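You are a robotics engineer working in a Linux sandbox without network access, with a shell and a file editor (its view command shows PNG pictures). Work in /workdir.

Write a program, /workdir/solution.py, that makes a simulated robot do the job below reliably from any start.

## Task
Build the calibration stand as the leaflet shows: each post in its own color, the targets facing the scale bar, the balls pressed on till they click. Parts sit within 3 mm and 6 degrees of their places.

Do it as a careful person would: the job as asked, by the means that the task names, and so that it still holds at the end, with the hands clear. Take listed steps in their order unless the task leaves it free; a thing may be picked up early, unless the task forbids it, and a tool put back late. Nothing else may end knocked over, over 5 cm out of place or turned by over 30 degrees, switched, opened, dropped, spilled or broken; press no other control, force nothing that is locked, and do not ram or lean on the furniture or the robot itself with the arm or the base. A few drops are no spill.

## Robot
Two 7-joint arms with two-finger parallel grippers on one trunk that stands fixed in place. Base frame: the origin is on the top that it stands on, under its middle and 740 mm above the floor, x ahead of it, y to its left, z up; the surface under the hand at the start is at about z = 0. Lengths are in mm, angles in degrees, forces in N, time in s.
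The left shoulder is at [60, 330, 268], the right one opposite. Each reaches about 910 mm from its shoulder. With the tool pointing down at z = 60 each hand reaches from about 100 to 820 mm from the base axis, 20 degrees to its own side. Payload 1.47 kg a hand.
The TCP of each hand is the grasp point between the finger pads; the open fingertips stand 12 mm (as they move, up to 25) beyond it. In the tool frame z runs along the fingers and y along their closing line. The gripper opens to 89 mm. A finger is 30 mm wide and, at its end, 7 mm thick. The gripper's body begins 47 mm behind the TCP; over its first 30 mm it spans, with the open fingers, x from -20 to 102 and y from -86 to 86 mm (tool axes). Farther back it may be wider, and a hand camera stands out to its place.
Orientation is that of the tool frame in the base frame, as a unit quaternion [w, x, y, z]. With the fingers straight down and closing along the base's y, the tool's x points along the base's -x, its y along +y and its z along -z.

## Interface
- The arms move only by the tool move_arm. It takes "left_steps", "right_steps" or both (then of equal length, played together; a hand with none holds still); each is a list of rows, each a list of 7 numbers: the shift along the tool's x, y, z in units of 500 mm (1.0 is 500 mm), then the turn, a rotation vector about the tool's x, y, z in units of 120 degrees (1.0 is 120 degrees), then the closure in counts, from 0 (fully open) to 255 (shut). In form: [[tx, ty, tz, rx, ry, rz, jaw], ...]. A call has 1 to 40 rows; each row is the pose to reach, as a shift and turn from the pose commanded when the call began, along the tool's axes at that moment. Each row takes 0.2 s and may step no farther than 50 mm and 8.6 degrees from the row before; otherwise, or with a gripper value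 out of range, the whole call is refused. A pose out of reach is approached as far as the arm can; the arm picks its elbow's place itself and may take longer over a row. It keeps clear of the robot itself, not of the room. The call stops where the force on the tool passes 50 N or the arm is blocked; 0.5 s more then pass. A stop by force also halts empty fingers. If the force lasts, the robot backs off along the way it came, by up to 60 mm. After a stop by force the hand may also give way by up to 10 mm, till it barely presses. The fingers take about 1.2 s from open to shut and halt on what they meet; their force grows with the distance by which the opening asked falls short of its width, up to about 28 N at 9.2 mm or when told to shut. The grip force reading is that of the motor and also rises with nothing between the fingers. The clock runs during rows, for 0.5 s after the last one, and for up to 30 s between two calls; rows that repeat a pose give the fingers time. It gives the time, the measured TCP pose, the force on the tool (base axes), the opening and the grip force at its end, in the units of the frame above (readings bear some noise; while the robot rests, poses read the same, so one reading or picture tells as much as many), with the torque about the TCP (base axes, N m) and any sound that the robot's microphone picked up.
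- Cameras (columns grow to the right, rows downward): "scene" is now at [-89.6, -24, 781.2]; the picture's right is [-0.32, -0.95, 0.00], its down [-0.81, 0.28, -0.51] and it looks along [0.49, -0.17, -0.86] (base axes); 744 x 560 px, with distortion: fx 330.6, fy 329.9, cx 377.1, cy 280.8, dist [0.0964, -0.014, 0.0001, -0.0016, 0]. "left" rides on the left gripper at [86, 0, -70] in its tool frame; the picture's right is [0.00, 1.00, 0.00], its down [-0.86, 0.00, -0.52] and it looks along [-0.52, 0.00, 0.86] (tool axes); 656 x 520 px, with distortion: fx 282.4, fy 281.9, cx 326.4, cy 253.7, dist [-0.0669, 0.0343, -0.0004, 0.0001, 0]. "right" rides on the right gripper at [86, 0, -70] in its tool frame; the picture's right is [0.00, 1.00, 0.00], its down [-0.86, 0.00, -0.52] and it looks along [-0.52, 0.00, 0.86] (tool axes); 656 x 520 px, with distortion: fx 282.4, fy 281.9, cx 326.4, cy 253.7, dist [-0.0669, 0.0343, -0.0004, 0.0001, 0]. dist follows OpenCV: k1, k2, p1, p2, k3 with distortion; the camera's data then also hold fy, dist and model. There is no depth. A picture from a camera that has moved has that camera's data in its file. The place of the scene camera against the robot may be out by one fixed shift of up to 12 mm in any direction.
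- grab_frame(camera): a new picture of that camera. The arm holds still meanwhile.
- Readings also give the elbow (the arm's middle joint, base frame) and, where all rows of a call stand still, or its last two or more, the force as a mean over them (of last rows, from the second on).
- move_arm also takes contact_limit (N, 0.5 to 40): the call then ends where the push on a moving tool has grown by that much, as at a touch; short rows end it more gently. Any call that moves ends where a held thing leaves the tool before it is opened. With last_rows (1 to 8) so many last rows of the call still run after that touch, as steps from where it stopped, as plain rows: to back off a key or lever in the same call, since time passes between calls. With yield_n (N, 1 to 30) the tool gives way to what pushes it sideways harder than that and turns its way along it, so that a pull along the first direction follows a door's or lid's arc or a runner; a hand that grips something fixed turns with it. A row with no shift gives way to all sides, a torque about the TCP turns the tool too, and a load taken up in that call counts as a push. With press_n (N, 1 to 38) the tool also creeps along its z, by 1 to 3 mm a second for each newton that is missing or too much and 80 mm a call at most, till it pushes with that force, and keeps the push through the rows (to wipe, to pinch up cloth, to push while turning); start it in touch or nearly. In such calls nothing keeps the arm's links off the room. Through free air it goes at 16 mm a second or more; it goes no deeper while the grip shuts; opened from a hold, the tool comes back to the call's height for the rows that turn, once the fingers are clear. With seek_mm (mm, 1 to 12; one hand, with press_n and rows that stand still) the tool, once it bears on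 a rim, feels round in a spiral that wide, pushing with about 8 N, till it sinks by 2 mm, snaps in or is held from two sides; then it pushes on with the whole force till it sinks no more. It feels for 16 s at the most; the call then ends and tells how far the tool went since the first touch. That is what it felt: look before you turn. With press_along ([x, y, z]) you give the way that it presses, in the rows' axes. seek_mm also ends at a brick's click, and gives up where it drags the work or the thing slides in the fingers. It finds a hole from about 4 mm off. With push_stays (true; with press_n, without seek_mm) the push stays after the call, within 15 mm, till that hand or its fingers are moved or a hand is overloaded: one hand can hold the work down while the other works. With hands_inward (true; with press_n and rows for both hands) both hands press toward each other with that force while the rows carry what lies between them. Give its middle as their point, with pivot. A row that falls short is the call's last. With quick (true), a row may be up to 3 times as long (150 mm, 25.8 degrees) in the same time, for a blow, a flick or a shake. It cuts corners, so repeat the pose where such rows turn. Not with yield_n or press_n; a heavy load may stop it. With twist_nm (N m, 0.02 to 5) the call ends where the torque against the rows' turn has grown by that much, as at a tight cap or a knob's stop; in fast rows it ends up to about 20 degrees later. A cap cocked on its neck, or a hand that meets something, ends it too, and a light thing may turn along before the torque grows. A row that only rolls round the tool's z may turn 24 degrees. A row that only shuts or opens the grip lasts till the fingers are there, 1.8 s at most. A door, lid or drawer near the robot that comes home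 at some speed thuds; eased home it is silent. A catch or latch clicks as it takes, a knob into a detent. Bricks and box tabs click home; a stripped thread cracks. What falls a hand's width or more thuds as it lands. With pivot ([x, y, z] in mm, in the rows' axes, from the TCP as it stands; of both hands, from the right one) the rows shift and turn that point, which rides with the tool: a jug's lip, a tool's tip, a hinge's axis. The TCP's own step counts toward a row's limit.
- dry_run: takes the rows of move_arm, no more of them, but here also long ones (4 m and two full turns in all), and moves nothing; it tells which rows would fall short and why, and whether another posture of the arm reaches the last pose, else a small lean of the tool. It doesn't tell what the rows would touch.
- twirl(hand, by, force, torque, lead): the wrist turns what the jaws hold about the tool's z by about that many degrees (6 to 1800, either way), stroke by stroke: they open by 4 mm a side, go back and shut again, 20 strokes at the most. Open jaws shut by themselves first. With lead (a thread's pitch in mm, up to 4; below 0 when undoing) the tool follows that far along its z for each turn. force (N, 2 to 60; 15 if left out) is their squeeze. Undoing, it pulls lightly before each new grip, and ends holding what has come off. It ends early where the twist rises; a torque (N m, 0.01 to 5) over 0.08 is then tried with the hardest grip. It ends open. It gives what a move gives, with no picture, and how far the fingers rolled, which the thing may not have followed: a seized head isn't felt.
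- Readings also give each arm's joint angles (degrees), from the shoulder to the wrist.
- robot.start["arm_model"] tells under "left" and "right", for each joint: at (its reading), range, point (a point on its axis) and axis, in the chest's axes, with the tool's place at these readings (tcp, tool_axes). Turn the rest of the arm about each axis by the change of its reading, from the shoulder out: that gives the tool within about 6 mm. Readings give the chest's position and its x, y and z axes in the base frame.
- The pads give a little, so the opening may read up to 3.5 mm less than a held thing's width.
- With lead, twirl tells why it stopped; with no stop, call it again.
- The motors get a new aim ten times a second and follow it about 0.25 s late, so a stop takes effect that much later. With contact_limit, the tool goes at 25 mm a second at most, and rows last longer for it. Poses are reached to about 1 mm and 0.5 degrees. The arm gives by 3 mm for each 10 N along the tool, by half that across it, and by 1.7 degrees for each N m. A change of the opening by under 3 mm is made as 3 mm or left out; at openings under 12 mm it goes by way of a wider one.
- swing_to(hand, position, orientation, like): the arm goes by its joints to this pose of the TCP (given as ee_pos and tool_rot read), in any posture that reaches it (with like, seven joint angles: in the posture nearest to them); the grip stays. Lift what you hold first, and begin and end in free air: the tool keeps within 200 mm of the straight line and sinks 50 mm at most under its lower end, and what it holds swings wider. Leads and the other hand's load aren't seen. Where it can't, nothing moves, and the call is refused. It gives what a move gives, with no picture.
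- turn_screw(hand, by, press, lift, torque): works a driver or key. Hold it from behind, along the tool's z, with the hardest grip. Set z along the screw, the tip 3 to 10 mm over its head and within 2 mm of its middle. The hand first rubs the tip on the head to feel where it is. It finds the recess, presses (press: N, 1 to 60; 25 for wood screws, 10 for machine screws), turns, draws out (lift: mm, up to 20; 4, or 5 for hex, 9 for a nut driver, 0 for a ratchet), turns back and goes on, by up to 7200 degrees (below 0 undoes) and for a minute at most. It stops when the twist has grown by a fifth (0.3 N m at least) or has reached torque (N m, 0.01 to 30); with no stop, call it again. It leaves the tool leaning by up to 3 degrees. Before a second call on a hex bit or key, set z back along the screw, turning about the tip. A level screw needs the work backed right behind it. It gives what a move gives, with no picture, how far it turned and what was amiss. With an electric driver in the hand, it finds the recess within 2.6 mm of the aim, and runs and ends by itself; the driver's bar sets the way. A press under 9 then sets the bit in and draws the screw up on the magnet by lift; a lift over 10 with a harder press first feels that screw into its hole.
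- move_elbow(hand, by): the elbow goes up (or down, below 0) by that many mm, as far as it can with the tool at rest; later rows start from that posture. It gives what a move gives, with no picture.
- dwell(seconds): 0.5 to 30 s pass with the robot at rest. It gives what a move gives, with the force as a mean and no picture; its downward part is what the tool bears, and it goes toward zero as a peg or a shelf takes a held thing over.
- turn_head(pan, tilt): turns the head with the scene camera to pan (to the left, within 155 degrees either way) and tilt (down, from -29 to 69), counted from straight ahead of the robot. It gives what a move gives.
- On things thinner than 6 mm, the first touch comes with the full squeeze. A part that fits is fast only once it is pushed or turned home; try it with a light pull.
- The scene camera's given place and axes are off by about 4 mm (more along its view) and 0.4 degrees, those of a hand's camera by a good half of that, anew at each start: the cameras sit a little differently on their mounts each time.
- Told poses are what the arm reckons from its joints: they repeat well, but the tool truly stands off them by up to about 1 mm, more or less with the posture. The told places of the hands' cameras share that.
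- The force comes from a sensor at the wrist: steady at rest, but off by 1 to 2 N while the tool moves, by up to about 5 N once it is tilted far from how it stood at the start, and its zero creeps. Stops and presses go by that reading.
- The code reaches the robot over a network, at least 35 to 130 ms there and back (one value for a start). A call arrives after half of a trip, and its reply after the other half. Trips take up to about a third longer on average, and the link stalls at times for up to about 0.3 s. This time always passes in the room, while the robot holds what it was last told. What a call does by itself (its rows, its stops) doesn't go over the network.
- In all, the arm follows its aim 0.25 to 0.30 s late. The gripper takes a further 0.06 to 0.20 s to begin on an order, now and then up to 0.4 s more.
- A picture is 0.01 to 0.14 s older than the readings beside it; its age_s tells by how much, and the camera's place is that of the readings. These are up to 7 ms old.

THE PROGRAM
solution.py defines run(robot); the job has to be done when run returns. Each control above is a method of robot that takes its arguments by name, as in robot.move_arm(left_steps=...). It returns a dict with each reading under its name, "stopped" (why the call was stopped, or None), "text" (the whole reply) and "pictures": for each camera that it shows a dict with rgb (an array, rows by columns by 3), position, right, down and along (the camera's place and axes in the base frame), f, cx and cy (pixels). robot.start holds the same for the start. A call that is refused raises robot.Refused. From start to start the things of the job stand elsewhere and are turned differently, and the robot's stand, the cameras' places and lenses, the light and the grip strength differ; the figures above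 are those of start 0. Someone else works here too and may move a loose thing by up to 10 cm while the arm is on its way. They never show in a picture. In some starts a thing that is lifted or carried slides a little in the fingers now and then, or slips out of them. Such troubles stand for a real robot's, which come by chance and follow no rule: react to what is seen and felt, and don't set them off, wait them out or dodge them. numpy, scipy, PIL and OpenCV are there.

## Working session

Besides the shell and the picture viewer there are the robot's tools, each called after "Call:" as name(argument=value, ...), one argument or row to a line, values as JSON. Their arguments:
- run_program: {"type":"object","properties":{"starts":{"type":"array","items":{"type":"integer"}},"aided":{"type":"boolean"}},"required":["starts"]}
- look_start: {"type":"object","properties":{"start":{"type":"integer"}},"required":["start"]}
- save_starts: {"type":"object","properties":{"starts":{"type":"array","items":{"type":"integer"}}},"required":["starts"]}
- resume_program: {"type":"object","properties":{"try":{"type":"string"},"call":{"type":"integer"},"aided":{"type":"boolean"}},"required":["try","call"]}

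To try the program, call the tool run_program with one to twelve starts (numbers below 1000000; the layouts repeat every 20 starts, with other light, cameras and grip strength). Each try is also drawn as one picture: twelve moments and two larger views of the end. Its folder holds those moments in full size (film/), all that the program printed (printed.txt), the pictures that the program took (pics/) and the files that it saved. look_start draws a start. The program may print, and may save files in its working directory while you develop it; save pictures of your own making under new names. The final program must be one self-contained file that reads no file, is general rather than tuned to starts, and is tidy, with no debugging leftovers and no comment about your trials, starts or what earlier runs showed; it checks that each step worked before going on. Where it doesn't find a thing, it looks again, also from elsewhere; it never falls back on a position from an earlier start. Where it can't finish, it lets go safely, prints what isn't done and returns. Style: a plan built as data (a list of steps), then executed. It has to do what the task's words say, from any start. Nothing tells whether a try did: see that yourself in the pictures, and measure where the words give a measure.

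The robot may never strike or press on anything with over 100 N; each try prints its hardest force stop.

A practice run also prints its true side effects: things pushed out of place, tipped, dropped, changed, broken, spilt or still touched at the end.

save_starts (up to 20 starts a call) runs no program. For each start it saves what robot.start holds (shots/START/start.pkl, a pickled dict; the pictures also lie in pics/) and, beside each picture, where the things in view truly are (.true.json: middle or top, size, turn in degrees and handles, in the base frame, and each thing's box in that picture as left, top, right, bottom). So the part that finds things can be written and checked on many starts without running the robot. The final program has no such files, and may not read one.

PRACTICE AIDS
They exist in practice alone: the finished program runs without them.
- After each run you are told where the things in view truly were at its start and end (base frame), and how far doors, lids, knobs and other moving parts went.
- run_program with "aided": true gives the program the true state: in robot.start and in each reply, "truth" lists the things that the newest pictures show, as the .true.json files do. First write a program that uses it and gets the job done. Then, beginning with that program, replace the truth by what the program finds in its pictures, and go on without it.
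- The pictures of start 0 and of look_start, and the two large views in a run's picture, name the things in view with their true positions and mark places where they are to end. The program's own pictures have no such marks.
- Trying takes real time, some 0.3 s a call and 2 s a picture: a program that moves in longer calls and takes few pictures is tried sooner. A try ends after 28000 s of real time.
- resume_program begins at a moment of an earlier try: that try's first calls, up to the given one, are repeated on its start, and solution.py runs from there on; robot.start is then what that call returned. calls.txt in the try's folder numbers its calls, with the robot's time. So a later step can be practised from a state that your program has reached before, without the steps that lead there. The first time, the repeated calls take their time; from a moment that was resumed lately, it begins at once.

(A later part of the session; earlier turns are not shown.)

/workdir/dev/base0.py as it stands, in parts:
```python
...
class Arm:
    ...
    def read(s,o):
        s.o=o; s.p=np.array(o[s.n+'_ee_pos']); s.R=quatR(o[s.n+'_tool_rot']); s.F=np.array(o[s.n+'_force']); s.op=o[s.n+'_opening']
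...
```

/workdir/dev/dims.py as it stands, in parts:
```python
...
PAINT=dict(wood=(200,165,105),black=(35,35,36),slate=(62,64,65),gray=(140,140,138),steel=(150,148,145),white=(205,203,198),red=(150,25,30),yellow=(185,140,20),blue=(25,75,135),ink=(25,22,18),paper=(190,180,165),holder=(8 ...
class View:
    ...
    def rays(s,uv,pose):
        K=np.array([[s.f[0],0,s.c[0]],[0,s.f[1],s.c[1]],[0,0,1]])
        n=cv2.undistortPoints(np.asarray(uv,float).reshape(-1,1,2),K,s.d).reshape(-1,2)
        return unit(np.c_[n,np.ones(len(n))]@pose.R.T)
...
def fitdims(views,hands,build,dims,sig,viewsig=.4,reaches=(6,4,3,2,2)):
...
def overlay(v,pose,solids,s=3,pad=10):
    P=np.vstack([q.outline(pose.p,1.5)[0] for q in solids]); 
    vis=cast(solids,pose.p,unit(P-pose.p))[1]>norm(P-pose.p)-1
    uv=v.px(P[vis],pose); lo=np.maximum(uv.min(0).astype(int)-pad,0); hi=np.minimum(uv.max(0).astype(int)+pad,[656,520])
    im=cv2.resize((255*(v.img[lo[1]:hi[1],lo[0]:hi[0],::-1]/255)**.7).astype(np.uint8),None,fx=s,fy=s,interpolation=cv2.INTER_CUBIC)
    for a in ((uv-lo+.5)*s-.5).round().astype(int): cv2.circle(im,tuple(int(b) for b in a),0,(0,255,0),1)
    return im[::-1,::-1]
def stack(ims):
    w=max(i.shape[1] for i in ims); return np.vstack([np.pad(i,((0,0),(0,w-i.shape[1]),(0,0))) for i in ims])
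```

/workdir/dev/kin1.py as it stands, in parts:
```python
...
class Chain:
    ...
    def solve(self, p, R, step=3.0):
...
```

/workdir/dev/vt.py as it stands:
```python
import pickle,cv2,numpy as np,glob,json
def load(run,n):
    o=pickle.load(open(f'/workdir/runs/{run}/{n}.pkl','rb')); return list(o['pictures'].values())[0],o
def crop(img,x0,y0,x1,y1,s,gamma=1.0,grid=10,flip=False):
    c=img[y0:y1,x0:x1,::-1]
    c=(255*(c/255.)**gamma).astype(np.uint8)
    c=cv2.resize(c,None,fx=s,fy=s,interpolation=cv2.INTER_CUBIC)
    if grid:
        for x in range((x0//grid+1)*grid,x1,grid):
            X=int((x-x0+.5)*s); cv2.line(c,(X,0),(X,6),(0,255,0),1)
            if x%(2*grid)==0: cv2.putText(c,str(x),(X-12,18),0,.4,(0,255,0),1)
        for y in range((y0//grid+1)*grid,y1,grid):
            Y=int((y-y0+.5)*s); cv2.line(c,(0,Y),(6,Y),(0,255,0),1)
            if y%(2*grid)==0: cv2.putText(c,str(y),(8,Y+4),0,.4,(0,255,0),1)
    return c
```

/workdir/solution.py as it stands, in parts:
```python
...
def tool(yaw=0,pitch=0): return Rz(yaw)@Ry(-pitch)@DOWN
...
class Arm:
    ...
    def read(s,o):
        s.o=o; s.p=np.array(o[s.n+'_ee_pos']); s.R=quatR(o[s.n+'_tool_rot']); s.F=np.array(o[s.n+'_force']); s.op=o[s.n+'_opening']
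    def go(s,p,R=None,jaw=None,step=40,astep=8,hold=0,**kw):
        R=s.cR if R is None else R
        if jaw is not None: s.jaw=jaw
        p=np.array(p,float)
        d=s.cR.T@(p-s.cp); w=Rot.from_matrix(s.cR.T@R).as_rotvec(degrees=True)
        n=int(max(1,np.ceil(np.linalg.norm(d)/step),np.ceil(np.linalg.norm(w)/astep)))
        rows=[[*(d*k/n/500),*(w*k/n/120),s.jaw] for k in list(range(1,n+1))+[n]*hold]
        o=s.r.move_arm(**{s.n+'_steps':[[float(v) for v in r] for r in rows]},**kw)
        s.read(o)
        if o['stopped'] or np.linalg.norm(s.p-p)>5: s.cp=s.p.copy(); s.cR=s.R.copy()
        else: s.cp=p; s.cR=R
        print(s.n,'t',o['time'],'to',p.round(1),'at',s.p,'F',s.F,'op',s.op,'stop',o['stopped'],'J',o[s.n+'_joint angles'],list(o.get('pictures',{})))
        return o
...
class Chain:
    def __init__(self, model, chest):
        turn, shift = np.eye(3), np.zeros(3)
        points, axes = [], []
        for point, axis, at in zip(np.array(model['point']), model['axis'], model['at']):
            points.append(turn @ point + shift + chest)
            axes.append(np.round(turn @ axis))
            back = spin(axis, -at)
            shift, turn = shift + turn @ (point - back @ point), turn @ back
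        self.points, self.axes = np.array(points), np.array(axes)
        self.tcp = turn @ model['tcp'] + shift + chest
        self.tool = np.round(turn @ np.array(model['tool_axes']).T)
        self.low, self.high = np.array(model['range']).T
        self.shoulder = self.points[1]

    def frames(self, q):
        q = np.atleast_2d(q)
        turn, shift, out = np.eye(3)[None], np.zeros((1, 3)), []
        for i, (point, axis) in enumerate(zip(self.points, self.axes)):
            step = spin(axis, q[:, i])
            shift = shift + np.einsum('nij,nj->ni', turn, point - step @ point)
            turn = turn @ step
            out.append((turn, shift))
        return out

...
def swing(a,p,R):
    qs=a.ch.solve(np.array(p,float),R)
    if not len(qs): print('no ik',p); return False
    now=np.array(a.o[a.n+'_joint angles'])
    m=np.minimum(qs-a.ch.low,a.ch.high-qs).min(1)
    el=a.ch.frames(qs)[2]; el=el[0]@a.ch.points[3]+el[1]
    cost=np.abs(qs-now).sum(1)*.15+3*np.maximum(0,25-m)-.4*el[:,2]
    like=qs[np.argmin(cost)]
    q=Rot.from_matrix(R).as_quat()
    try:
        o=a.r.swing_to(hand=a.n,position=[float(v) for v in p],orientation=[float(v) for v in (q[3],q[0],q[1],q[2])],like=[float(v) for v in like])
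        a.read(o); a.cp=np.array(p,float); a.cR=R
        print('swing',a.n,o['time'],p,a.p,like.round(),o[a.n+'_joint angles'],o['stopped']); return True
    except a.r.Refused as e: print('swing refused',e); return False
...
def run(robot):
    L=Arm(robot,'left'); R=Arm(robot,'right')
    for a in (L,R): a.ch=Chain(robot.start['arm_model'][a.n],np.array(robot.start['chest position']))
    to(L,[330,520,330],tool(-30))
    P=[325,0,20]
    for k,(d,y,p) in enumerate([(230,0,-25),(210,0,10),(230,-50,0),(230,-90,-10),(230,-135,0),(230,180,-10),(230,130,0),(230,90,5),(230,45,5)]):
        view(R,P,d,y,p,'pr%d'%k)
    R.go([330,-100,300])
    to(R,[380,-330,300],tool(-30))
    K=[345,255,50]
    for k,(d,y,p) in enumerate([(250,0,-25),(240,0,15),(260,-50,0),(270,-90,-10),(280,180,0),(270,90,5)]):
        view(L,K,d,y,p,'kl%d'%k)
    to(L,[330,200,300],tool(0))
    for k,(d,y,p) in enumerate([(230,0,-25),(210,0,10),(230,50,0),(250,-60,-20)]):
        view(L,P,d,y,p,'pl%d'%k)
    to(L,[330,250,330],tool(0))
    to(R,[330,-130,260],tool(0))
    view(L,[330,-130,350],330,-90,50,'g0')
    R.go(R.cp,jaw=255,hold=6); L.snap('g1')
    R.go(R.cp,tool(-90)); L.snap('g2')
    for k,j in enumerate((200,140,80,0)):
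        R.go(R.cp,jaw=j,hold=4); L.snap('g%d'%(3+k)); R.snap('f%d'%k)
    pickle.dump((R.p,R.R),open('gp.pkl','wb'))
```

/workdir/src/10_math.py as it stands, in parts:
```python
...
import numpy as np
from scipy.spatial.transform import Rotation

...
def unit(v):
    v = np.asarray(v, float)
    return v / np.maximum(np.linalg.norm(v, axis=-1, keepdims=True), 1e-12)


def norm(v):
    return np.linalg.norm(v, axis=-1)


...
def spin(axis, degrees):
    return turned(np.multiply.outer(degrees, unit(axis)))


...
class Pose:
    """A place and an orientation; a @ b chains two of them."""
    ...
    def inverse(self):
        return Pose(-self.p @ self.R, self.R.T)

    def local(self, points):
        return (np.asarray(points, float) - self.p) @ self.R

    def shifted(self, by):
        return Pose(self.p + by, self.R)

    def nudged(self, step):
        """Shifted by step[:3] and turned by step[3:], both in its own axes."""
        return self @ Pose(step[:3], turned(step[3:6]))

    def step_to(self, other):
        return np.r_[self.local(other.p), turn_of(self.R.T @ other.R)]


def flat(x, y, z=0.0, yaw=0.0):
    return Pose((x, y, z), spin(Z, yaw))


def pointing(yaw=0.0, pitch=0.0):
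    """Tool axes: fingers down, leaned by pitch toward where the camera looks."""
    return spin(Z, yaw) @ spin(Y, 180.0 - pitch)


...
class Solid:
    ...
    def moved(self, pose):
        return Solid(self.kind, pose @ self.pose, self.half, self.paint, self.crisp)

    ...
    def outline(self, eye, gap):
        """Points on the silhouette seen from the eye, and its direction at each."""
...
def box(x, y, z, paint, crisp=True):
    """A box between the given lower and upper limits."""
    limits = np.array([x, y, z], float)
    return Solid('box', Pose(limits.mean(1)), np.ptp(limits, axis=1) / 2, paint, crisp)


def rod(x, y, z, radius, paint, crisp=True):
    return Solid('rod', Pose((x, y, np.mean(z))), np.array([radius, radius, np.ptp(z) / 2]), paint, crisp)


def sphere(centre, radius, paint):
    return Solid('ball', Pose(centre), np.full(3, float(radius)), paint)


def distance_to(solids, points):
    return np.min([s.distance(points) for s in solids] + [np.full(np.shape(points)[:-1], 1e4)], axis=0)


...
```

View /workdir/v/a.png

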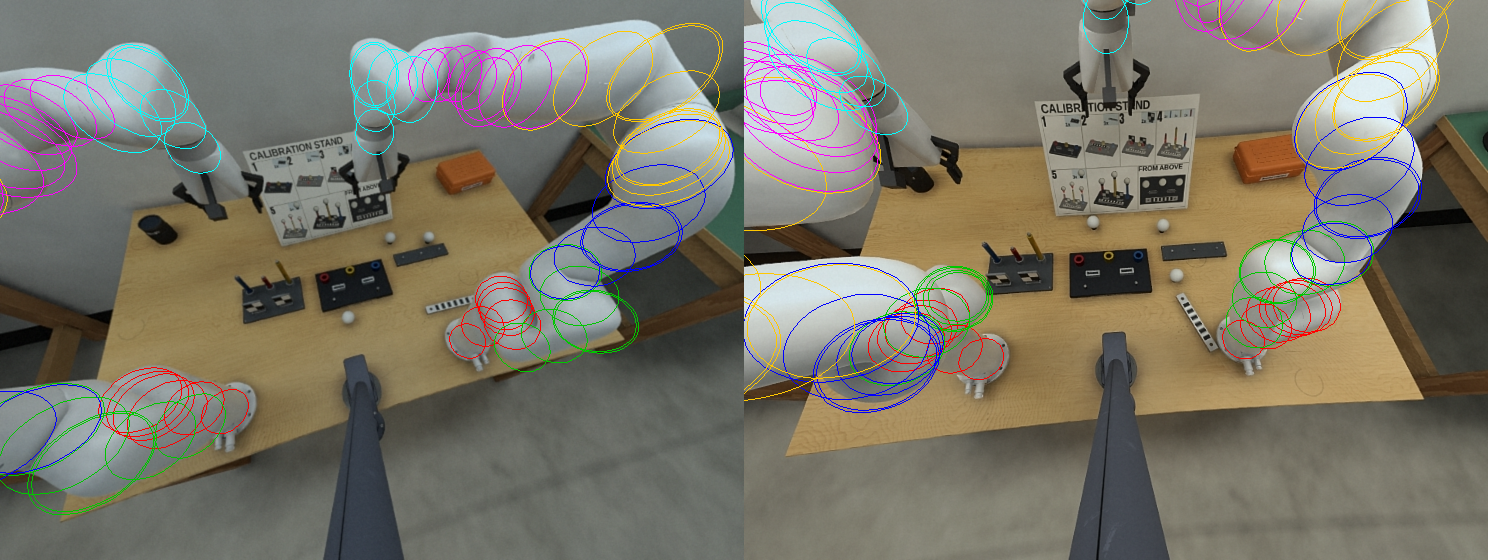

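```bash
cd /workdir; cat > /tmp/t.py <<'EOF'
exec(open('/workdir/dev/dims.py').read())
import pickle
def tp(o,h):
    q=o[h+'_tool_rot']; return Pose(o[h+'_ee_pos'],Rotation.from_quat([*q[1:],q[0]]).as_matrix())
for s in range(0,20,3):
    st=pickle.load(open(f'/workdir/shots/{s}/start.pkl','rb'))
    print(s,*[tp(st,h).step_to(View(st['pictures'][h]).told) for h in ('left','right')],st['pictures']['left']['f'],st['pictures']['left']['dist'][:2])
st=pickle.load(open(f'/workdir/shots/0/start.pkl','rb'))
a=View(st['pictures']['scene']); b=View(load('003_start0','pole')[0])
def tri(*obs):
    A=0;B=0
    for v,uv in obs:
        r=v.rays([uv],v.told)[0]; M=EYE-np.outer(r,r); A=A+M; B=B+M@v.told.p
    return np.linalg.solve(A,B)
fl=lambda u,v:(655-(u-656),519-v)
print('bracket',tri((a,(329,396)),(b,fl(1124,283))),tri((a,(352,391)),(b,fl(1067,284))))
def on(v,uv,z):
    r=v.rays([uv],v.told)[0]; return v.told.p+r*(z-v.told.p[2])/r[2]
print('foot',on(b,fl(1062,305),0),on(b,fl(1024,270),20),'edge',on(b,fl(900,241),0))
V=[View(load('004_start6',n)[0]) for n in ('f0','pr0','pr3','pr2')]
def build(d):
    return [s.moved(flat(d['x'],d['y'])) for s in [box((-d['a'],d['a']),(-d['b'],d['b']),(1,9),'slate')]]
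print(on(V[0],(655-(1002-656),519-(808-520)),9),on(V[0],(655-(1155-656),519-(823-520)),9), [on(V[0],(655-(u-656),519-(v-520)),17) for u,v in ((1029,820),(1081,813),(1131,806))])
S,P,x=fitdims(V,[0]*4,build,dict(x=355,y=-258,a=25,b=105),dict(x=10,y=10,a=10,b=10),reaches=(12,7,5,3,2))
V=[View(load('002_start0',n)[0]) for n in ('leaf0','leaf3','leaf5','plate0','plate1')]+[View(st['pictures'][h]) for h in ('left','right')]
def build(d):
    return [box((0,2),(-d['b'],d['b']),(0,d['L']),'white').moved(flat(639,-266,0,7)@Pose((d['x'],0,d['z']),spin(Y,d['lean'])))]
PAINT['white']=(190,185,175)
S,P,x=fitdims(V,[0]*7,build,dict(x=-96,z=0,b=210,L=290,lean=25),dict(x=5,z=1,L=10,lean=5),reaches=(12,7,5,3,2))
ims=[overlay(V[i],P[i],S,2) for i in (0,5)]
cv2.imwrite('/workdir/v/a.png',np.hstack([cv2.resize(o,None,fx=500/o.shape[0],fy=500/o.shape[0]) for o in ims]))
EOF
python3 /tmp/t.py
```

```text
0 [ 86.5    0.3  -70.6  -24.42 -24.38  87.57] [ 85.1    0.33 -70.3  -24.37 -24.35  87.58] 282.4 [-0.07  0.03]
3 [ 86.     1.2  -70.3  -24.36 -24.43  87.72] [ 85.5   -0.47 -70.5  -24.36 -24.33  87.67] 282.4 [-0.07  0.03]
6 [ 86.4    0.5  -70.8  -24.45 -24.36  87.57] [ 85.1   -0.23 -70.2  -24.45 -24.35  87.64] 282.4 [-0.07  0.03]
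9 [ 86.56   0.25 -70.47 -24.3  -24.46  87.48] [ 84.9    0.6  -70.5  -24.31 -24.48  87.58] 282.4 [-0.07  0.03]
12 [ 86.3    0.6  -70.2  -24.51 -24.42  87.63] [ 85.     0.   -70.6  -24.45 -24.41  87.56] 282.4 [-0.07  0.03]
15 [ 85.7   -0.8  -70.6  -24.27 -24.34  87.73] [ 85.76   0.34 -70.57 -24.25 -24.36  87.63] 282.4 [-0.07  0.03]
18 [ 86.5   -0.5  -70.5  -24.42 -24.41  87.48] [ 85.6    0.2  -70.8  -24.37 -24.47  87.55] 282.4 [-0.07  0.03]
bracket [ 74.83  19.41 106.85] [ 70.79 -26.23  96.96]
foot [49.48 -5.16  0.  ] [ 11.18 -51.48  20.  ] edge [ -48.47 -219.08    0.  ]
[ 400.54 -161.57    9.  ] [ 353.22 -348.15    9.  ] [array([ 376.28, -190.12,   17.  ]), array([ 376.49, -255.74,   17.  ]), array([ 376.9 , -321.94,   17.  ])]
{'x': 353.67, 'y': -255.06, 'a': 26.95, 'b': 94.62}
cam [[-0.17  1.62  1.3  -0.21  0.04  0.06]]
views [0.05 0.09 0.04 0.01 0.   0.  ] res [0.36 0.35 0.4  0.11]
{'x': -98.35, 'z': 3.32, 'b': 208.76, 'L': 298.12, 'lean': 29.65}
cam [[ 0.85 -4.52  0.07 -0.43 -0.39  0.38]]
views [0.3  0.41 0.28 0.04 0.04 0.04] res [0.15 0.12 0.17 0.09 0.09 0.14 0.14]
```

View /workdir/v/a.png

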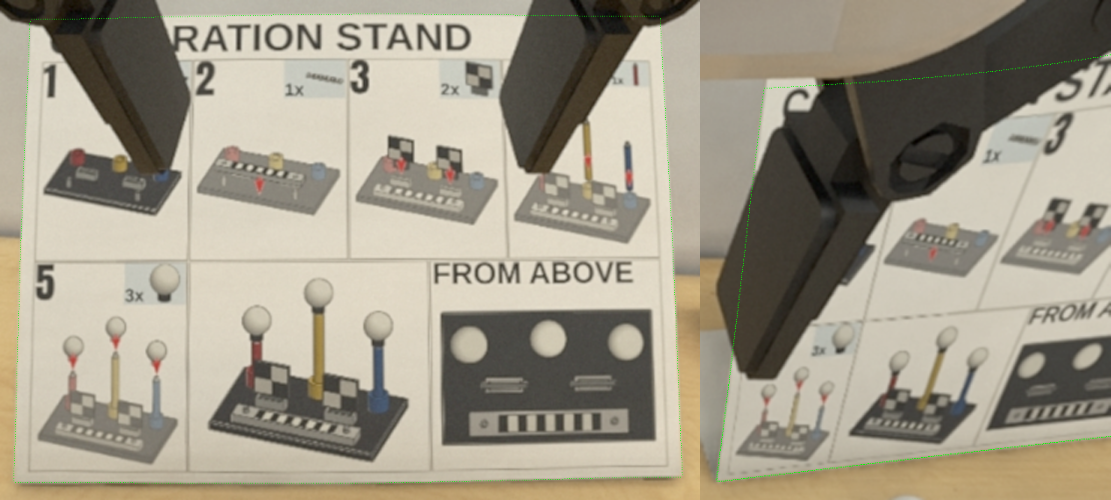

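```bash
cd /workdir
cat > src/20_parts.py <<'EOF'


# ---------------------------------------------------------------- the kit

# Colours as they appear once a picture is balanced on the table's wood.
PAINTS = {
    'wood': (200, 165, 105), 'black': (42, 43, 44), 'slate': (68, 70, 70), 'holder': (85, 85, 83),
    'frame': (165, 165, 160), 'gray': (105, 103, 98), 'steel': (150, 148, 145), 'alu': (195, 195, 195),
    'white': (210, 208, 200), 'paper': (195, 187, 172), 'ink': (32, 30, 26), 'finger': (30, 28, 22),
    'red': (140, 25, 28), 'yellow': (175, 130, 20), 'blue': (25, 72, 125),
}
PLATE_TOP, RACK_TOP = 16.0, 9.0
POST_LENGTHS = {'red': 80.0, 'yellow': 140.0, 'blue': 110.0}
TIP_LENGTH = 10.0
SOCKETS = {'red': (35, 85), 'yellow': (40, 0), 'blue': (35, -85)}
SLOTS = {'left': (-8, 48), 'right': (-8, -48)}
PIN_X, PIN_Y = -48, 70
SOCKET_TOP, SLOT_TOP, PIN_TOP = 40.0, 32.0, 36.0
POST_HOLDERS = [(35, 60), (35, 0), (35, -60)]
TARGET_HOLDERS = [(-35, 40), (-35, -40)]
BALL_RADIUS, BALL_HEIGHT = 19.0, 29.0


def plate_shape():
    shape = [box((-69.7, 69.7), (-114.7, 114.7), (4, PLATE_TOP), 'black')]
    shape += [box((x - 7.4, x + 7.4), (y - 19.4, y + 19.4), (PLATE_TOP, SLOT_TOP), 'frame') for x, y in SLOTS.values()]
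    shape += [rod(x, y, (PLATE_TOP, SOCKET_TOP), 13.3, colour) for colour, (x, y) in SOCKETS.items()]
    return shape + [rod(PIN_X, y, (PLATE_TOP, PIN_TOP), 4, 'gray', False) for y in (-PIN_Y, PIN_Y)]


def rack_shape():
    shape = [box((-59.6, 59.6), (-89.6, 89.6), (1.8, RACK_TOP), 'slate')]
    shape += [box((x - 8, x + 8), (y - 20, y + 20), (RACK_TOP, 20), 'holder', False) for x, y in TARGET_HOLDERS]
    return shape + [rod(x, y, (RACK_TOP, 22), 12, 'holder', False) for x, y in POST_HOLDERS]


def strip_shape():
    shape = [box((-24.6, 24.6), (-94.6, 94.6), (1.8, RACK_TOP), 'slate')]
    return shape + [rod(0, y, (RACK_TOP, 18), 4, 'holder', False) for y in (-65, 0, 65)]


def leaflet_shape():
    """The sheet leans back from its lower edge, which is the origin, onto a foot."""
    sheet = box((0, 2), (-209, 209), (0, 298), 'paper').moved(Pose((0, 0, 3), spin(Y, 28.5)))
    return [sheet, box((8, 193), (-209, 209), (0, 3), 'paper', False)]


def bar_shape():
    shape = [box((-85, 85), (-12, 12), (0, 12), 'alu')]
    shape += [box((x - 5, x + 5), (-9, 9), (12, 12.1), 'ink') for x in range(-50, 51, 20)]
    return shape + [rod(x, 0, (-0.1, 12.1), 4.5, 'ink') for x in (-PIN_Y, PIN_Y)]


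def target_shape():
    """The checkered face looks along -x; the origin is the end of the tab."""
    shape = [box((-2.9, 2.9), (-24.6, 24.6), (18.2, 67.8), 'gray'), box((-2.9, 2.9), (-14.8, 14.8), (0, 18.2), 'gray')]
    for i, j in itertools.product((0, 1), (0, 1)):
        shape.append(box((-3.1, -2.9), (23 * i - 23, 23 * i), (20 + 23 * j, 43 + 23 * j), 'ink' if i == j else 'paper'))
    return shape


def post_shape(colour):
    neck = POST_LENGTHS[colour] - TIP_LENGTH
    return [rod(0, 0, (0, neck), 6.85, colour), rod(0, 0, (neck, neck + TIP_LENGTH), 4, 'steel', False)]


def ball_shape():
    """The origin is the sphere's centre; the collar opens along -z."""
    return [sphere((0, 0, 0), BALL_RADIUS, 'white'), rod(0, 0, (0.3 - BALL_HEIGHT, -16.5), 8.7, 'ink')]


@dataclass(eq=False)
class Thing:
    name: str
    kind: str
    shape: list
    pose: Pose = None
    seat: object = None

    def solids(self, pose=None):
        return [s.moved(pose or self.pose) for s in self.shape]

    @property
    def middle(self):
        return self.pose(self.shape[0].pose.p)


class Trouble(Exception):
    """A step did not work out this time."""
EOF
cat > src/40_arm.py <<'EOF'


# ---------------------------------------------------------------- the arms

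MAX_OPENING = 88.9
CAMERA_MOUNT = Pose((86, 0, -70), spin(Y, -31.1) @ spin(Z, 90))
HEAD_POLE = [rod(0, 0, (0, 90), 52, 'black'), rod(0, 0, (90, 115), 78, 'black'),
             rod(0, 0, (0, 760), 35, 'black').moved(Pose((0, 0, 110), spin(Y, -10)))]
# Capsules round the right arm's links, stretched upright, from its shoulder: link, two ends, radius.
LIMBS = [(0, (0, 0, -262), (0, 0, 0), 48), (0, (0, -15, 0), (0, 40, 0), 48),
         (1, (0, 85, 0), (0, 85, 130), 44), (1, (0, 85, 130), (0, 0, 130), 46),
         (2, (0, 0, 160), (0, 0, 220), 44), (2, (20, 0, 255), (52, 0, 293), 46),
         (3, (52, -35, 293), (52, -75, 293), 44), (3, (-15, -55, 310), (-25, 0, 420), 46),
         (4, (-25, 0, 460), (-25, 0, 510), 42), (4, (-25, -25, 545), (-25, -55, 635), 36),
         (5, (-25, 0, 635), (-101, 0, 635), 42), (5, (-101, 0, 675), (-101, 0, 730), 39)]
SELF_GAP = 20.0


def fingertip(opening):
    """How far the fingertips stand beyond the TCP."""
    return np.sqrt(55.0 ** 2 - (opening / 2 - 9) ** 2) - 30.0


def hand_beads(opening):
    """Spheres (x, y, z, radius) that cover the gripper and its camera, in the tool frame."""
    tip, half = fingertip(opening), opening / 2
    beads = [(3, y, -68, 24) for y in (-28, 0, 28)] + [(2, y, -100, 30) for y in (-22, 22)]
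    beads += [(0, y, -135, 37) for y in (-14, 14)] + [(91, 0, -77, 19), (65, 0, -100, 10), (45, 0, -115, 12)]
    for side in (-1, 1):
        for x, back in itertools.product((-14.5, -5, 5, 14.5), (1, 10, 20, 32)):
            beads += [(x, side * (half + y), tip - back, 1) for y in (1, 6.5 + 0.15 * back)]
        beads += [(x, side * (half + 10), tip - 44, 12) for x in (-5, 5)]
        beads += [(0, side * (half + 24), tip - 56, 12), (0, side * (half + 31), tip - 70, 12)]
    return np.array(beads, float)


def thing_beads(shape):
    """Spheres that cover a part, in its own frame."""
    beads = []
    for solid in shape:
        h = solid.half
        if solid.kind == 'ball':
            beads.append(np.r_[solid.pose.p, h[0]][None])
        elif h.min() > 1:
            radius = h.min() if solid.kind == 'rod' else 1.0
            axes = [np.linspace(radius - a, a - radius, 1 + int(np.ceil((a - radius) / 6))) for a in h]
            centres = solid.pose(np.array(list(itertools.product(*axes))))
            beads.append(np.c_[centres, np.full(len(centres), radius)])
    return np.vstack(beads)


def gap_to(solids, centres, radii):
    """Least gap between spheres and solids, over the last axis of the spheres."""
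    return (distance_to([s for s in solids if s.half.min() > 0.5], centres) - radii).min(-1)


def gap_between(a, a_radii, b, b_radii):
    squares = (a ** 2).sum(-1)[..., None] + (b ** 2).sum(-1)[..., None, :] - 2 * a @ np.swapaxes(b, -1, -2)
    return (np.sqrt(np.maximum(squares, 0)) - a_radii[:, None] - b_radii).min((-1, -2))


class Chain:
    """Kinematics of one arm, from the model that the robot gives."""

    def __init__(self, model, chest):
        back, points, axes = Pose(chest), [], []
        for point, axis, at in zip(np.array(model['point']), model['axis'], model['at']):
            points.append(back(point))
            axes.append(np.round(back.R @ axis))
            back = back @ Pose(point, spin(axis, -at)) @ Pose(-point)
        self.points, self.axes = np.array(points), np.array(axes)
        self.tool = Pose(back(model['tcp']), np.round(back.R @ np.array(model['tool_axes']).T))
        self.low, self.high = np.array(model['range']).T
        self.shoulder = self.points[1]
        beads = [(link, *(self.shoulder + point * [1, self.axes[0, 2], 1]), radius) for link, a, b, radius in LIMBS
                 for point in np.linspace(a, b, 1 + int(np.ceil(norm(np.subtract(a, b)) / 45)))]
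        beads = np.array(beads)
        self.links, self.centres, self.radii = beads[:, 0].astype(int), beads[:, 1:4], beads[:, 4]

    def forward(self, postures):
        """For each posture: the centres of the links' spheres, the TCP and the tool's axes."""
        q = np.atleast_2d(postures)
        turn, shift = np.tile(EYE, (len(q), 1, 1)), np.zeros((len(q), 3))
        centres = np.zeros((len(q), len(self.links), 3))
        for i, (point, axis) in enumerate(zip(self.points, self.axes)):
            step = spin(axis, q[:, i])
            shift = shift + np.einsum('nij,nj->ni', turn, point - step @ point)
            turn = turn @ step
            centres[:, self.links == i] = self.centres[self.links == i] @ turn.transpose(0, 2, 1) + shift[:, None]
        return centres, turn @ self.tool.p + shift, turn @ self.tool.R

    def pose(self, posture):
        _, p, R = self.forward(posture)
        return Pose(p[0], R[0])

    def postures(self, pose, step=3.0):
        """All postures that reach a pose, in closed form for each angle of the last joint."""
        P, A = self.points, self.axes
        q7 = np.arange(self.low[6] + 1, self.high[6], step)
        hand = pose @ self.tool.inverse()
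        link6 = hand.R @ spin(A[6], -q7)
        reach = hand(P[6]) + link6 @ (P[5] - P[6]) - self.shoulder
        upper, fore = P[3] - P[1], P[5] - P[3]
        bend = ((reach ** 2).sum(1) - upper @ upper - fore @ fore) / (2 * norm(upper) * norm(fore))
        keep = np.abs(bend) < 1
        if not keep.any():
            return np.zeros((0, 7))
        q7, link6, u = q7[keep], link6[keep], unit(reach[keep])
        q4 = np.degrees(np.arccos(bend[keep]) + np.arctan2(upper[0], upper[2]) - np.arctan2(fore[0], fore[2]))
        elbow = spin(Y, q4)
        u0 = unit(upper + elbow @ fore)
        v0 = np.cross(Y, u0)
        lean = (link6[:, :, 1] * u).sum(1)
        across = link6[:, :, 1] - lean[:, None] * u
        cosine = -lean * (elbow[:, :, 2] * u0).sum(1) / ((elbow[:, :, 2] * v0).sum(1) * (norm(across) + 1e-9))
        sine, found = np.sqrt(np.clip(1 - cosine ** 2, 0, 1)), []
        for side, s in itertools.product((1, -1), (1, -1)):
            v = cosine[:, None] * unit(across) + side * sine[:, None] * np.cross(u, unit(across))
            link3 = np.stack([u, v, np.cross(u, v)], 2) @ np.stack([u0, v0, np.cross(u0, v0)], 1)
            wrist = (link3 @ elbow).transpose(0, 2, 1) @ link6
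            q1 = np.arctan2(s * link3[:, 1, 2], s * link3[:, 0, 2]) * A[0, 2]
            q2 = s * np.arccos(np.clip(link3[:, 2, 2], -1, 1))
            q3 = np.arctan2(s * link3[:, 2, 1], -s * link3[:, 2, 0]) * A[2, 2]
            q5 = np.arctan2(-wrist[:, 0, 1], wrist[:, 1, 1]) * A[4, 2]
            q6 = np.arctan2(-wrist[:, 2, 0], wrist[:, 2, 2])
            found.append(np.c_[np.degrees(np.c_[q1, q2, q3]), q4, np.degrees(np.c_[q5, q6]), q7][np.abs(cosine) < 1])
        q = np.vstack(found)
        return q[self.slack(q) > 3]

    def slack(self, q):
        return np.minimum(q - self.low, self.high - q).min(-1)

    def strain(self, q):
        """Small for postures with the elbow up, away from the joints' ends and from singular ones."""
        return ((q[:, 2] / 70) ** 2 + (q[:, 4] / 80) ** 2 + (np.maximum(0, 22 - self.slack(q)) / 9) ** 2
                + (np.maximum(0, 20 - np.abs(q[:, 5])) / 10) ** 2 + (np.maximum(0, 50 - q[:, 3]) / 12) ** 2)


class Arm:
    """One arm: its readings, where it can go, and its moves."""

    def __init__(self, robot, side, world):
        self.robot, self.side, self.world, self.other = robot, side, world, None
        self.chain = Chain(robot.start['arm_model'][side], np.array(robot.start['chest position']))
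        self.camera_error, self.calibrated = np.zeros(6), False
        self.jaw, self.load, self.grip, self.parked = 0, None, None, False
        self.random = np.random.default_rng(0)
        self.read(robot.start)

    def read(self, reply):
        w, *xyz = reply[self.side + '_tool_rot']
        self.pose = Pose(reply[self.side + '_ee_pos'], Rotation.from_quat([*xyz, w]).as_matrix())
        self.posture = np.array(reply[self.side + '_joint angles'])
        self.force = np.array(reply[self.side + '_force'])
        self.opening = reply[self.side + '_opening']
        if self.load:
            self.load.pose = self.pose @ self.grip
        return reply

    # -- clearance

    def beads(self, opening=None):
        """Spheres round the hand and what it holds, in the tool frame."""
        beads = hand_beads(self.opening if opening is None else opening)
        if self.load:
            held = thing_beads(self.load.shape)
            beads = np.vstack([beads, np.c_[self.grip(held[:, :3]), held[:, 3]]])
        return beads

    def body(self):
        """Centres and radii of spheres round the whole arm as it stands."""
        beads = self.beads()
        beads = beads[beads[:, 3] > 3]
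        centres = np.vstack([self.chain.forward(self.posture)[0][0], self.pose(beads[:, :3])])
        return centres, np.r_[self.chain.radii, beads[:, 3]]

    def gaps(self, postures, beads, room):
        """For each posture: the gaps from the links to the room, the hand to the room, and the robot to itself."""
        links, radii = self.chain.links, self.chain.radii
        centres, p, R = self.chain.forward(postures)
        hand = beads[:, :3] @ R.transpose(0, 2, 1) + p[:, None]
        bulk = (beads[:, 3] > 3) | (np.arange(len(beads)) % 5 == 0)
        moving = np.concatenate([centres[:, links >= 1], hand[:, bulk]], 1)
        sizes = np.r_[radii[links >= 1], beads[bulk, 3]]
        order = np.r_[links[links >= 1], np.full(bulk.sum(), 7)]
        own = [gap_between(moving, sizes, *self.other.body()), gap_to(HEAD_POLE, moving, sizes) + 10]
        for far, near, allowance in ((4, 1, 0), (5, 2, 0), (7, 4, 10)):
            own.append(allowance + gap_between(moving[:, order >= far], sizes[order >= far],
                                               centres[:, links <= near], radii[links <= near]))
        limbs = gap_to(room, centres[:, links >= 2], radii[links >= 2])
        return limbs, gap_to(room, hand, beads[:, 3]), np.min(own, 0)

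    def reach(self, poses, beads=None, room=None):
        """The best posture for the first of some nearby poses that leads on to the others, and its cost."""
        beads = self.beads() if beads is None else beads
        room = self.world.room(self.load) if room is None else room
        first = last = None
        for pose in poses:
            q = self.chain.postures(pose)
            if last is not None and len(q):
                apart = np.abs(last[:, None] - q).max(-1)
                near = apart.min(1) < 40
                q, first, cost = q[apart.argmin(1)[near]], first[near], cost[near]
            if not len(q):
                return None, np.inf
            if last is None:
                first = q = q[np.argsort(self.chain.strain(q))[:70]]
                cost = np.abs(q - self.posture).max(1) / 200
            limbs, _, own = self.gaps(q, beads, room)
            cost = cost + (self.chain.strain(q) + (np.maximum(0, 45 - own) / 12) ** 2
                           + (np.maximum(0, 60 - limbs) / 20) ** 2) / len(poses)
            clear = (limbs > 25) & (own > SELF_GAP)
            if not clear.any():
                return None, np.inf
            first, last, cost = first[clear], q[clear], cost[clear]
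        return first[cost.argmin()], cost.min()

    # -- routes through free air

    def sweep_is_clear(self, a, b, beads, room):
        """Whether the arm may go straight, by its joints, from one posture to another."""
        shares = np.linspace(0, 1, 6 + int(np.abs(b - a).max() / 4))
        q = a + shares[:, None] * (b - a)
        p = self.chain.forward(q)[1]
        if norm(p - p[0] - shares[:, None] * (p[-1] - p[0])).max() > 150 or p[:, 2].min() < p[[0, -1], 2].min() - 30:
            return False
        gone = np.minimum(shares, 1 - shares) * norm(p[-1] - p[0])
        for gap, wanted, gain in zip(self.gaps(q, beads, room), (35, 35, SELF_GAP + 4), (0, 0.1, 0)):
            if (gap < np.minimum(wanted, gap[[0, -1]].min() - 2 + gain * gone)).any():
                return False
        return True

    def lifted(self, posture, height):
        q = self.chain.postures(self.chain.pose(posture).shifted(height * Z))
        return [q[np.abs(q - posture).sum(1).argmin()]] if len(q) else []

    def route(self, goal, roam):
        """Postures to pass on the way to the goal: straight, over the top, or by way of random high places."""
        beads, room = self.beads(), self.world.room(self.load)
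        nodes = [self.posture, goal]
        for end, height in itertools.product(nodes[:2], (70, 150, 250)):
            nodes += self.lifted(end, height)
        for _ in range(roam):
            pose = Pose(self.random.uniform((180, -380, 200), (500, 380, 520)) + Y * self.chain.shoulder[1],
                        pointing(self.random.uniform(-180, 180), self.random.uniform(-25, 25)))
            posture = self.reach([pose], beads, room)[0]
            if posture is not None and gap_to(room, pose(beads[:, :3]), beads[:, 3]) > 40:
                nodes.append(posture)
        q = np.array(nodes)
        costs, checked = np.abs(q[:, None] - q).max(-1) + 50, set()
        for _ in range(400):
            before = dijkstra(costs, indices=0, return_predecessors=True)[1]
            if before[1] < 0:
                break
            path = [1]
            while path[0]:
                path.insert(0, before[path[0]])
            for edge in zip(path, path[1:]):
                if edge not in checked and not self.sweep_is_clear(q[edge[0]], q[edge[1]], beads, room):
                    costs[edge] = costs[edge[::-1]] = np.inf
                    break
                checked.add(edge)
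            else:
                return q[path[1:]]
        return None

    def travel(self, pose, posture):
        """Swings to a pose in the given posture."""
        if not self.other.parked:
            self.other.parked = self.parked = True
            self.other.park()
        self.parked = False
        for roam in (0, 25, 60):
            route = self.route(posture, roam)
            if route is None:
                continue
            try:
                for stop in route[:-1]:
                    self.swing(self.chain.pose(stop), stop)
                self.swing(pose, posture)
                return self.read(self.robot.dwell(seconds=0.5))
            except self.robot.Refused:
                continue
        raise Trouble(f'the {self.side} arm has no clear way')

    def swing(self, pose, posture):
        *xyz, w = Rotation.from_matrix(pose.R).as_quat().tolist()
        reply = self.robot.swing_to(hand=self.side, position=pose.p.tolist(), orientation=[w, *xyz],
                                    like=posture.tolist())
        self.check_load(self.read(reply))
        if reply['stopped']:
            raise Trouble(f"the {self.side} arm was stopped: {reply['stopped']}")

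    def park(self):
        """Takes the hand high and out to its own side."""
        side = np.sign(self.chain.shoulder[1])
        poses = [Pose((230, 620 * side, 400), pointing(yaw * side)) for yaw in (-90, -135, 180, -45)]
        pose, (posture, _) = min(((pose, self.reach([pose])) for pose in poses), key=lambda o: o[1][1])
        if posture is None:
            raise Trouble(f'the {self.side} arm has no place to wait')
        self.travel(pose, posture)
        self.parked = True

    # -- straight moves

    def rows(self, goal, stride):
        step = self.pose.step_to(goal)
        count = int(max(1, np.ceil(norm(step[:3]) / stride), np.ceil(norm(step[3:]) / 5)))
        row = np.r_[step[:3] / 500, step[3:] / 120]
        return [[*(row * min(k / count, 1)).tolist(), self.jaw] for k in range(1, count + 3)]

    def can_slide(self, goal):
        return 'short' not in self.robot.dry_run(**{self.side + '_steps': self.rows(goal, 40)})['text']

    def slide(self, goal, stride=20.0, **options):
        """Moves the tool straight to a pose and lets it settle."""
        self.parked = False
        reply = self.read(self.robot.move_arm(**{self.side + '_steps': self.rows(goal, stride)}, **options))
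        self.check_load(reply)
        return reply

    def set_opening(self, opening):
        self.jaw = int(np.clip(round(255 * (1 - opening / MAX_OPENING)), 0, 255))
        self.read(self.robot.move_arm(**{self.side + '_steps': [[0.0] * 6 + [self.jaw]] * 2}))

    def check_load(self, reply):
        pass

    def picture(self):
        return View(self.robot.grab_frame(camera=self.side)['pictures'][self.side], self)
EOF
sed -i 's/^from scipy.spatial.transform import Rotation/from scipy.sparse.csgraph import dijkstra\nfrom scipy.spatial.transform import Rotation/' src/10_math.py
cat > src/30_vision.py <<'EOF'


# ---------------------------------------------------------------- pictures

def tone(rgb):
    """Brightness and two colour contrasts, scaled so that a distance of 1 is a plain difference."""
    rgb = np.asarray(rgb, np.float32)
    total = rgb.sum(-1) + 45
    return np.stack([np.log(total), 5 * (rgb[..., 0] - rgb[..., 2]) / total,
                     5 * (rgb[..., 0] - rgb[..., 1]) / total], -1)


def finger_solids(opening):
    tip, half = fingertip(opening), opening / 2
    return [box((-15.5, 15.5), sorted((side * half, side * (half + 8))), (tip - 40, tip), 'finger', False)
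            for side in (-1, 1)]


class View:
    """A hand camera's picture, balanced on the table's colour, with the robot's own parts marked."""

    def __init__(self, picture, arm):
        self.arm = arm
        left, _, right = np.linalg.svd(np.array([picture['right'], picture['down'], picture['along']]).T)
        self.told = Pose(picture['position'], left @ right)
        self.focal = np.array([picture['f'], picture.get('fy', picture['f'])])
        self.centre = np.array([picture['cx'], picture['cy']])
        self.lens = np.array(picture.get('dist', np.zeros(5)), float)
        self.rgb = picture['rgb'].astype(np.float32)
        self.tool, self.opening = arm.pose, arm.opening
        self.fingers = finger_solids(arm.opening)
        self.hidden = self.robot_mask()
        self.balance()

    @property
    def pose(self):
        return self.told.nudged(self.arm.camera_error)

    def robot_mask(self):
        """Where the arms are, but for this hand's fingertips."""
        tip, half = fingertip(self.opening), self.opening / 2
        hand = [box((-20, 28), (-50, 50), (-60, -43), 'white')]
        hand += [box((-17, 17), sorted((side * (half + 2), side * (half + 24))), (tip - 62, tip - 34), 'finger')
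                 for side in (-1, 1)]
        hand += [box((-10, 10), sorted((side * (half + 10), side * (half + 43))), (tip - 85, tip - 46), 'finger')
                 for side in (-1, 1)]
        solids = [s.moved(self.tool) for s in hand] + HEAD_POLE
        for arm in (self.arm, self.arm.other):
            centres, radii = arm.body()
            count = (arm.chain.links <= 4).sum() if arm is self.arm else len(radii)
            solids += [sphere(c, r + 6, 'white') for c, r in zip(centres[:count], radii) if c[2] > r]
            solids.append(rod(*arm.chain.shoulder[:2], (0, 12), 67, 'white'))
        return self.cover(solids) > 0

    def cover(self, solids, values=None, canvas=None):
        """Paints the solids' silhouettes, one over the other."""
        canvas = np.zeros(self.rgb.shape[:2], np.uint8) if canvas is None else canvas
        pose = self.pose
        for solid, value in zip(solids, values or itertools.repeat(1)):
            points = solid.outline(pose.p, max(2.0, solid.half.max() / 12))[0]
            points = points[unit(pose.local(points))[:, 2] > 0.3]
            if len(points) > 2:
                hull = cv2.convexHull(np.round(self.pixels(points, pose)).astype(np.int32))
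                cv2.fillConvexPoly(canvas, hull, value)
        return canvas

    def balance(self):
        uv = np.mgrid[4:self.rgb.shape[1]:8, 4:self.rgb.shape[0]:8].reshape(2, -1).T
        colours = self.rgb[uv[:, 1], uv[:, 0]]
        wooden = (self.rays(uv)[:, 2] < -0.2) & ~self.hidden[uv[:, 1], uv[:, 0]]
        wooden &= colours[:, 0] > 1.25 * colours[:, 2]
        if wooden.sum() > 100:
            colours = colours[wooden]
            colours = colours[colours.sum(1) > 0.6 * np.percentile(colours.sum(1), 80)]
            self.rgb *= np.float32(PAINTS['wood']) / np.maximum(np.median(colours, 0), 1)

    def pixels(self, points, pose=None):
        q = (pose or self.pose).local(points)
        depth = np.maximum(q[..., 2], 0.25 * norm(q))
        x, y = q[..., 0] / depth, q[..., 1] / depth
        k1, k2, p1, p2, k3 = self.lens
        r2 = x * x + y * y
        near = np.minimum(r2, 2.5)
        gain = 1 + near * (k1 + near * (k2 + near * k3))
        return self.centre + self.focal * np.stack([x * gain + 2 * p1 * x * y + p2 * (r2 + 2 * x * x),
                                                    y * gain + 2 * p2 * x * y + p1 * (r2 + 2 * y * y)], -1)

    def rays(self, uv):
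        matrix = np.array([[self.focal[0], 0, self.centre[0]], [0, self.focal[1], self.centre[1]], [0, 0, 1]])
        flat_uv = cv2.undistortPoints(np.asarray(uv, float).reshape(-1, 1, 2), matrix, self.lens).reshape(-1, 2)
        return unit(np.c_[flat_uv, np.ones(len(flat_uv))] @ self.pose.R.T)

    def shows(self, uv, border=4):
        height, width = self.hidden.shape
        u, v = np.moveaxis(np.round(uv).astype(int), -1, 0)
        inside = (u >= border) & (u < width - border) & (v >= border) & (v < height - border)
        return inside & ~self.hidden[np.clip(v, 0, height - 1), np.clip(u, 0, width - 1)]

    def sample(self, uv, image=None):
        uv = uv.astype(np.float32)
        return cv2.remap(self.rgb if image is None else image, uv[..., 0], uv[..., 1], cv2.INTER_LINEAR,
                         borderMode=cv2.BORDER_REPLICATE)
EOF
cat > dev/hook_survey.py <<'EOF'

import pickle,time
TABLE=box((-2000,2000),(-2000,2000),(-100,0),'wood'); WALL=box((780,900),(-2000,2000),(0,2000),'wood')
class World:
    def room(self,skip=None): return [TABLE,WALL,box((230,800),(-900,900),(0,275),'wood')]
SURVEY=[('right',330,-130,400,0),('right',330,-430,400,-70),('right',430,-480,420,180),('right',430,-200,420,180),
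        ('left',330,130,400,0),('left',430,100,420,180),('left',430,380,420,180)]
class Spy:
    def __init__(s,r): s.r=r; s.start=r.start; s.Refused=r.Refused; s.last=r.start
    def __getattr__(s,n):
        def f(**k):
            try: o=getattr(s.r,n)(**k)
            except s.r.Refused as e: print('REFUSED',n,e); raise
            if n=='swing_to':
                h=k['hand']; d=np.abs(np.array(o[h+'_joint angles'])-s.last[h+'_joint angles']).max()
                print(n,h,np.round(k['position']),'d',round(d),'dt',round(o['time']-s.last['time'],1),'off',np.abs(np.array(o[h+'_joint angles'])-k['like']).max().round(1),o[h+'_joint angles'])
            if 'time' in o: s.last=o
            return o
        return f
def run(robot):
    robot=Spy(robot); w=World(); A={s:Arm(robot,s,w) for s in ('left','right')}
    A['left'].other,A['right'].other=A['right'],A['left']
    views=[View(robot.start['pictures'][s],A[s]) for s in A]
    for a in A.values(): a.slide(a.pose.shifted(Z*max(0,340-a.pose.p[2])),40)
    for s,x,y,z,yaw in SURVEY:
        a=A[s]; pose=Pose((x,y,z),pointing(yaw))
        if not a.other.parked: a.parked=True; a.other.park()
        t=time.process_time(); q,c=a.reach([pose]); t1=time.process_time()
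        a.travel(pose,q); views.append(a.picture()); print('cpu',round(t1-t,2),round(time.process_time()-t1,2))
    out=[]
    for v in views:
        d=dict(v.__dict__); d['arm']=v.arm.side; d['told']=(v.told.p,v.told.R); d['tool']=(v.tool.p,v.tool.R); del d['fingers']; d['rgb']=d['rgb'].astype(np.float16); out.append(d)
    pickle.dump(out,open('views.pkl','wb'))
EOF
cat > build.sh <<'EOF'
#!/bin/bash
cd /workdir; cat src/*.py "$@" > solution.py; python3 -c "import ast;ast.parse(open('solution.py').read())" && wc -l solution.py
EOF
chmod +x build.sh; ./build.sh dev/hook_survey.py
```

```text
731 solution.py
```

Call:
run_program(
  starts=[4],
)

```text
start 4: the program ran to its end; ended at 33 s after 28 calls; force stops 0; side effects: none; picture: runs/005_start4/film.png
truly, at the start (base frame, mm): blue post middle [380.0, 415.0, 64.0], turned -90.0 degrees; red post middle [380.0, 355.0, 49.0], turned -90.0 degrees; yellow post middle [380.0, 295.0, 79.0], turned -90.0 degrees; checkered target middle [310.0, 395.0, 43.0], turned -90.0 degrees; checkered target middle [310.0, 315.0, 43.0], turned -90.0 degrees; scale bar middle [183.0, -52.0, 6.0], turned 3.0 degrees; white ball middle [251.0, -77.0, 17.0], turned -70.0 degrees; white ball middle [359.0, -262.0, 24.0], turned -174.0 degrees; white ball middle [249.0, -116.0, 24.0], turned -57.0 degrees; leaflet middle [554.0, -22.0, 133.0], turned -100.0 degrees; calibration plate middle [325.0, 100.0, 20.0], turned -90.0 degrees
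truly, at the end (base frame, mm): blue post middle [380.0, 415.0, 64.0], turned -90.0 degrees; red post middle [380.0, 355.0, 49.0], turned -90.0 degrees; yellow post middle [380.0, 295.0, 79.0], turned -90.0 degrees; checkered target middle [310.0, 395.0, 43.0], turned -90.0 degrees; checkered target middle [310.0, 315.0, 43.0], turned -90.0 degrees; scale bar middle [183.0, -52.0, 6.0], turned 3.0 degrees; white ball middle [251.0, -77.0, 17.0], turned -70.0 degrees; white ball middle [359.0, -262.0, 24.0], turned -174.0 degrees; white ball middle [249.0, -116.0, 24.0], turned -57.0 degrees
swing_to left [230. 620. 400.] d 33 dt 1.6 off 1.5 [-59.3, -25.5, -0.2, 113.1, -0.1, 92.5, 75.3]
swing_to right [ 330. -130.  400.] d 31 dt 1.5 off 0.6 [35.6, -25.7, 0.7, 113.3, 0.1, 92.2, -143.7]
cpu 0.01 0.05
swing_to right [ 330. -430.  400.] d 27 dt 1.4 off 0.6 [9.1, -37.3, -18.1, 119.0, -10.9, 96.7, -116.5]
cpu 0.01 0.05
swing_to right [ 430. -480.  420.] d 93 dt 2.8 off 1.0 [-32.2, -12.7, 8.6, 98.6, 1.8, 94.0, -23.4]
cpu 0.01 0.08
swing_to right [ 430. -200.  420.] d 44 dt 2.0 off 0.8 [11.5, -14.1, 6.5, 100.0, 1.6, 94.0, 17.8]
cpu 0.03 0.07
swing_to right [ 230. -620.  400.] d 46 dt 2.0 off 0.1 [-35.1, -27.2, -17.4, 112.9, -8.0, 93.1, 39.0]
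swing_to left [230. 620. 470.] d 16 dt 1.2 off 1.9 [-58.9, -20.6, -0.5, 97.0, -0.1, 103.7, 75.5]
swing_to left [330. 130. 400.] d 91 dt 2.6 off 39.8 [-61.5, -62.9, 43.3, 108.1, 44.0, 118.1, 166.3]
cpu 0.02 0.08
swing_to left [430. 100. 420.] d 133 dt 3.6 off 2.6 [44.0, -5.6, -11.3, 91.3, -0.9, 94.3, 32.8]
cpu 0.02 0.07
swing_to left [430. 380. 420.] d 36 dt 1.8 off 0.3 [11.4, -18.3, -14.9, 103.1, -4.6, 94.6, -3.0]
cpu 0.02 0.06
```

```bash
cd /workdir; sed -i 's|np.abs(q - self.posture).max(1) / 200|np.abs(q - self.posture).max(1) / 500|' src/40_arm.py
python3 - <<'EOF'
s=open('/workdir/dev/hook_survey.py').read()
s=s.replace("import pickle,time","import pickle,time,builtins\ndef print(*a):\n    with open('log.txt','a') as f: builtins.print(*a,file=f)")
s=s.replace("o[h+'_joint angles'])\n","o[h+'_joint angles'],np.round(k['like']))\n")
open('/workdir/dev/hook_survey.py','w').write(s)
EOF
./build.sh dev/hook_survey.py
```

```text
733 solution.py
```

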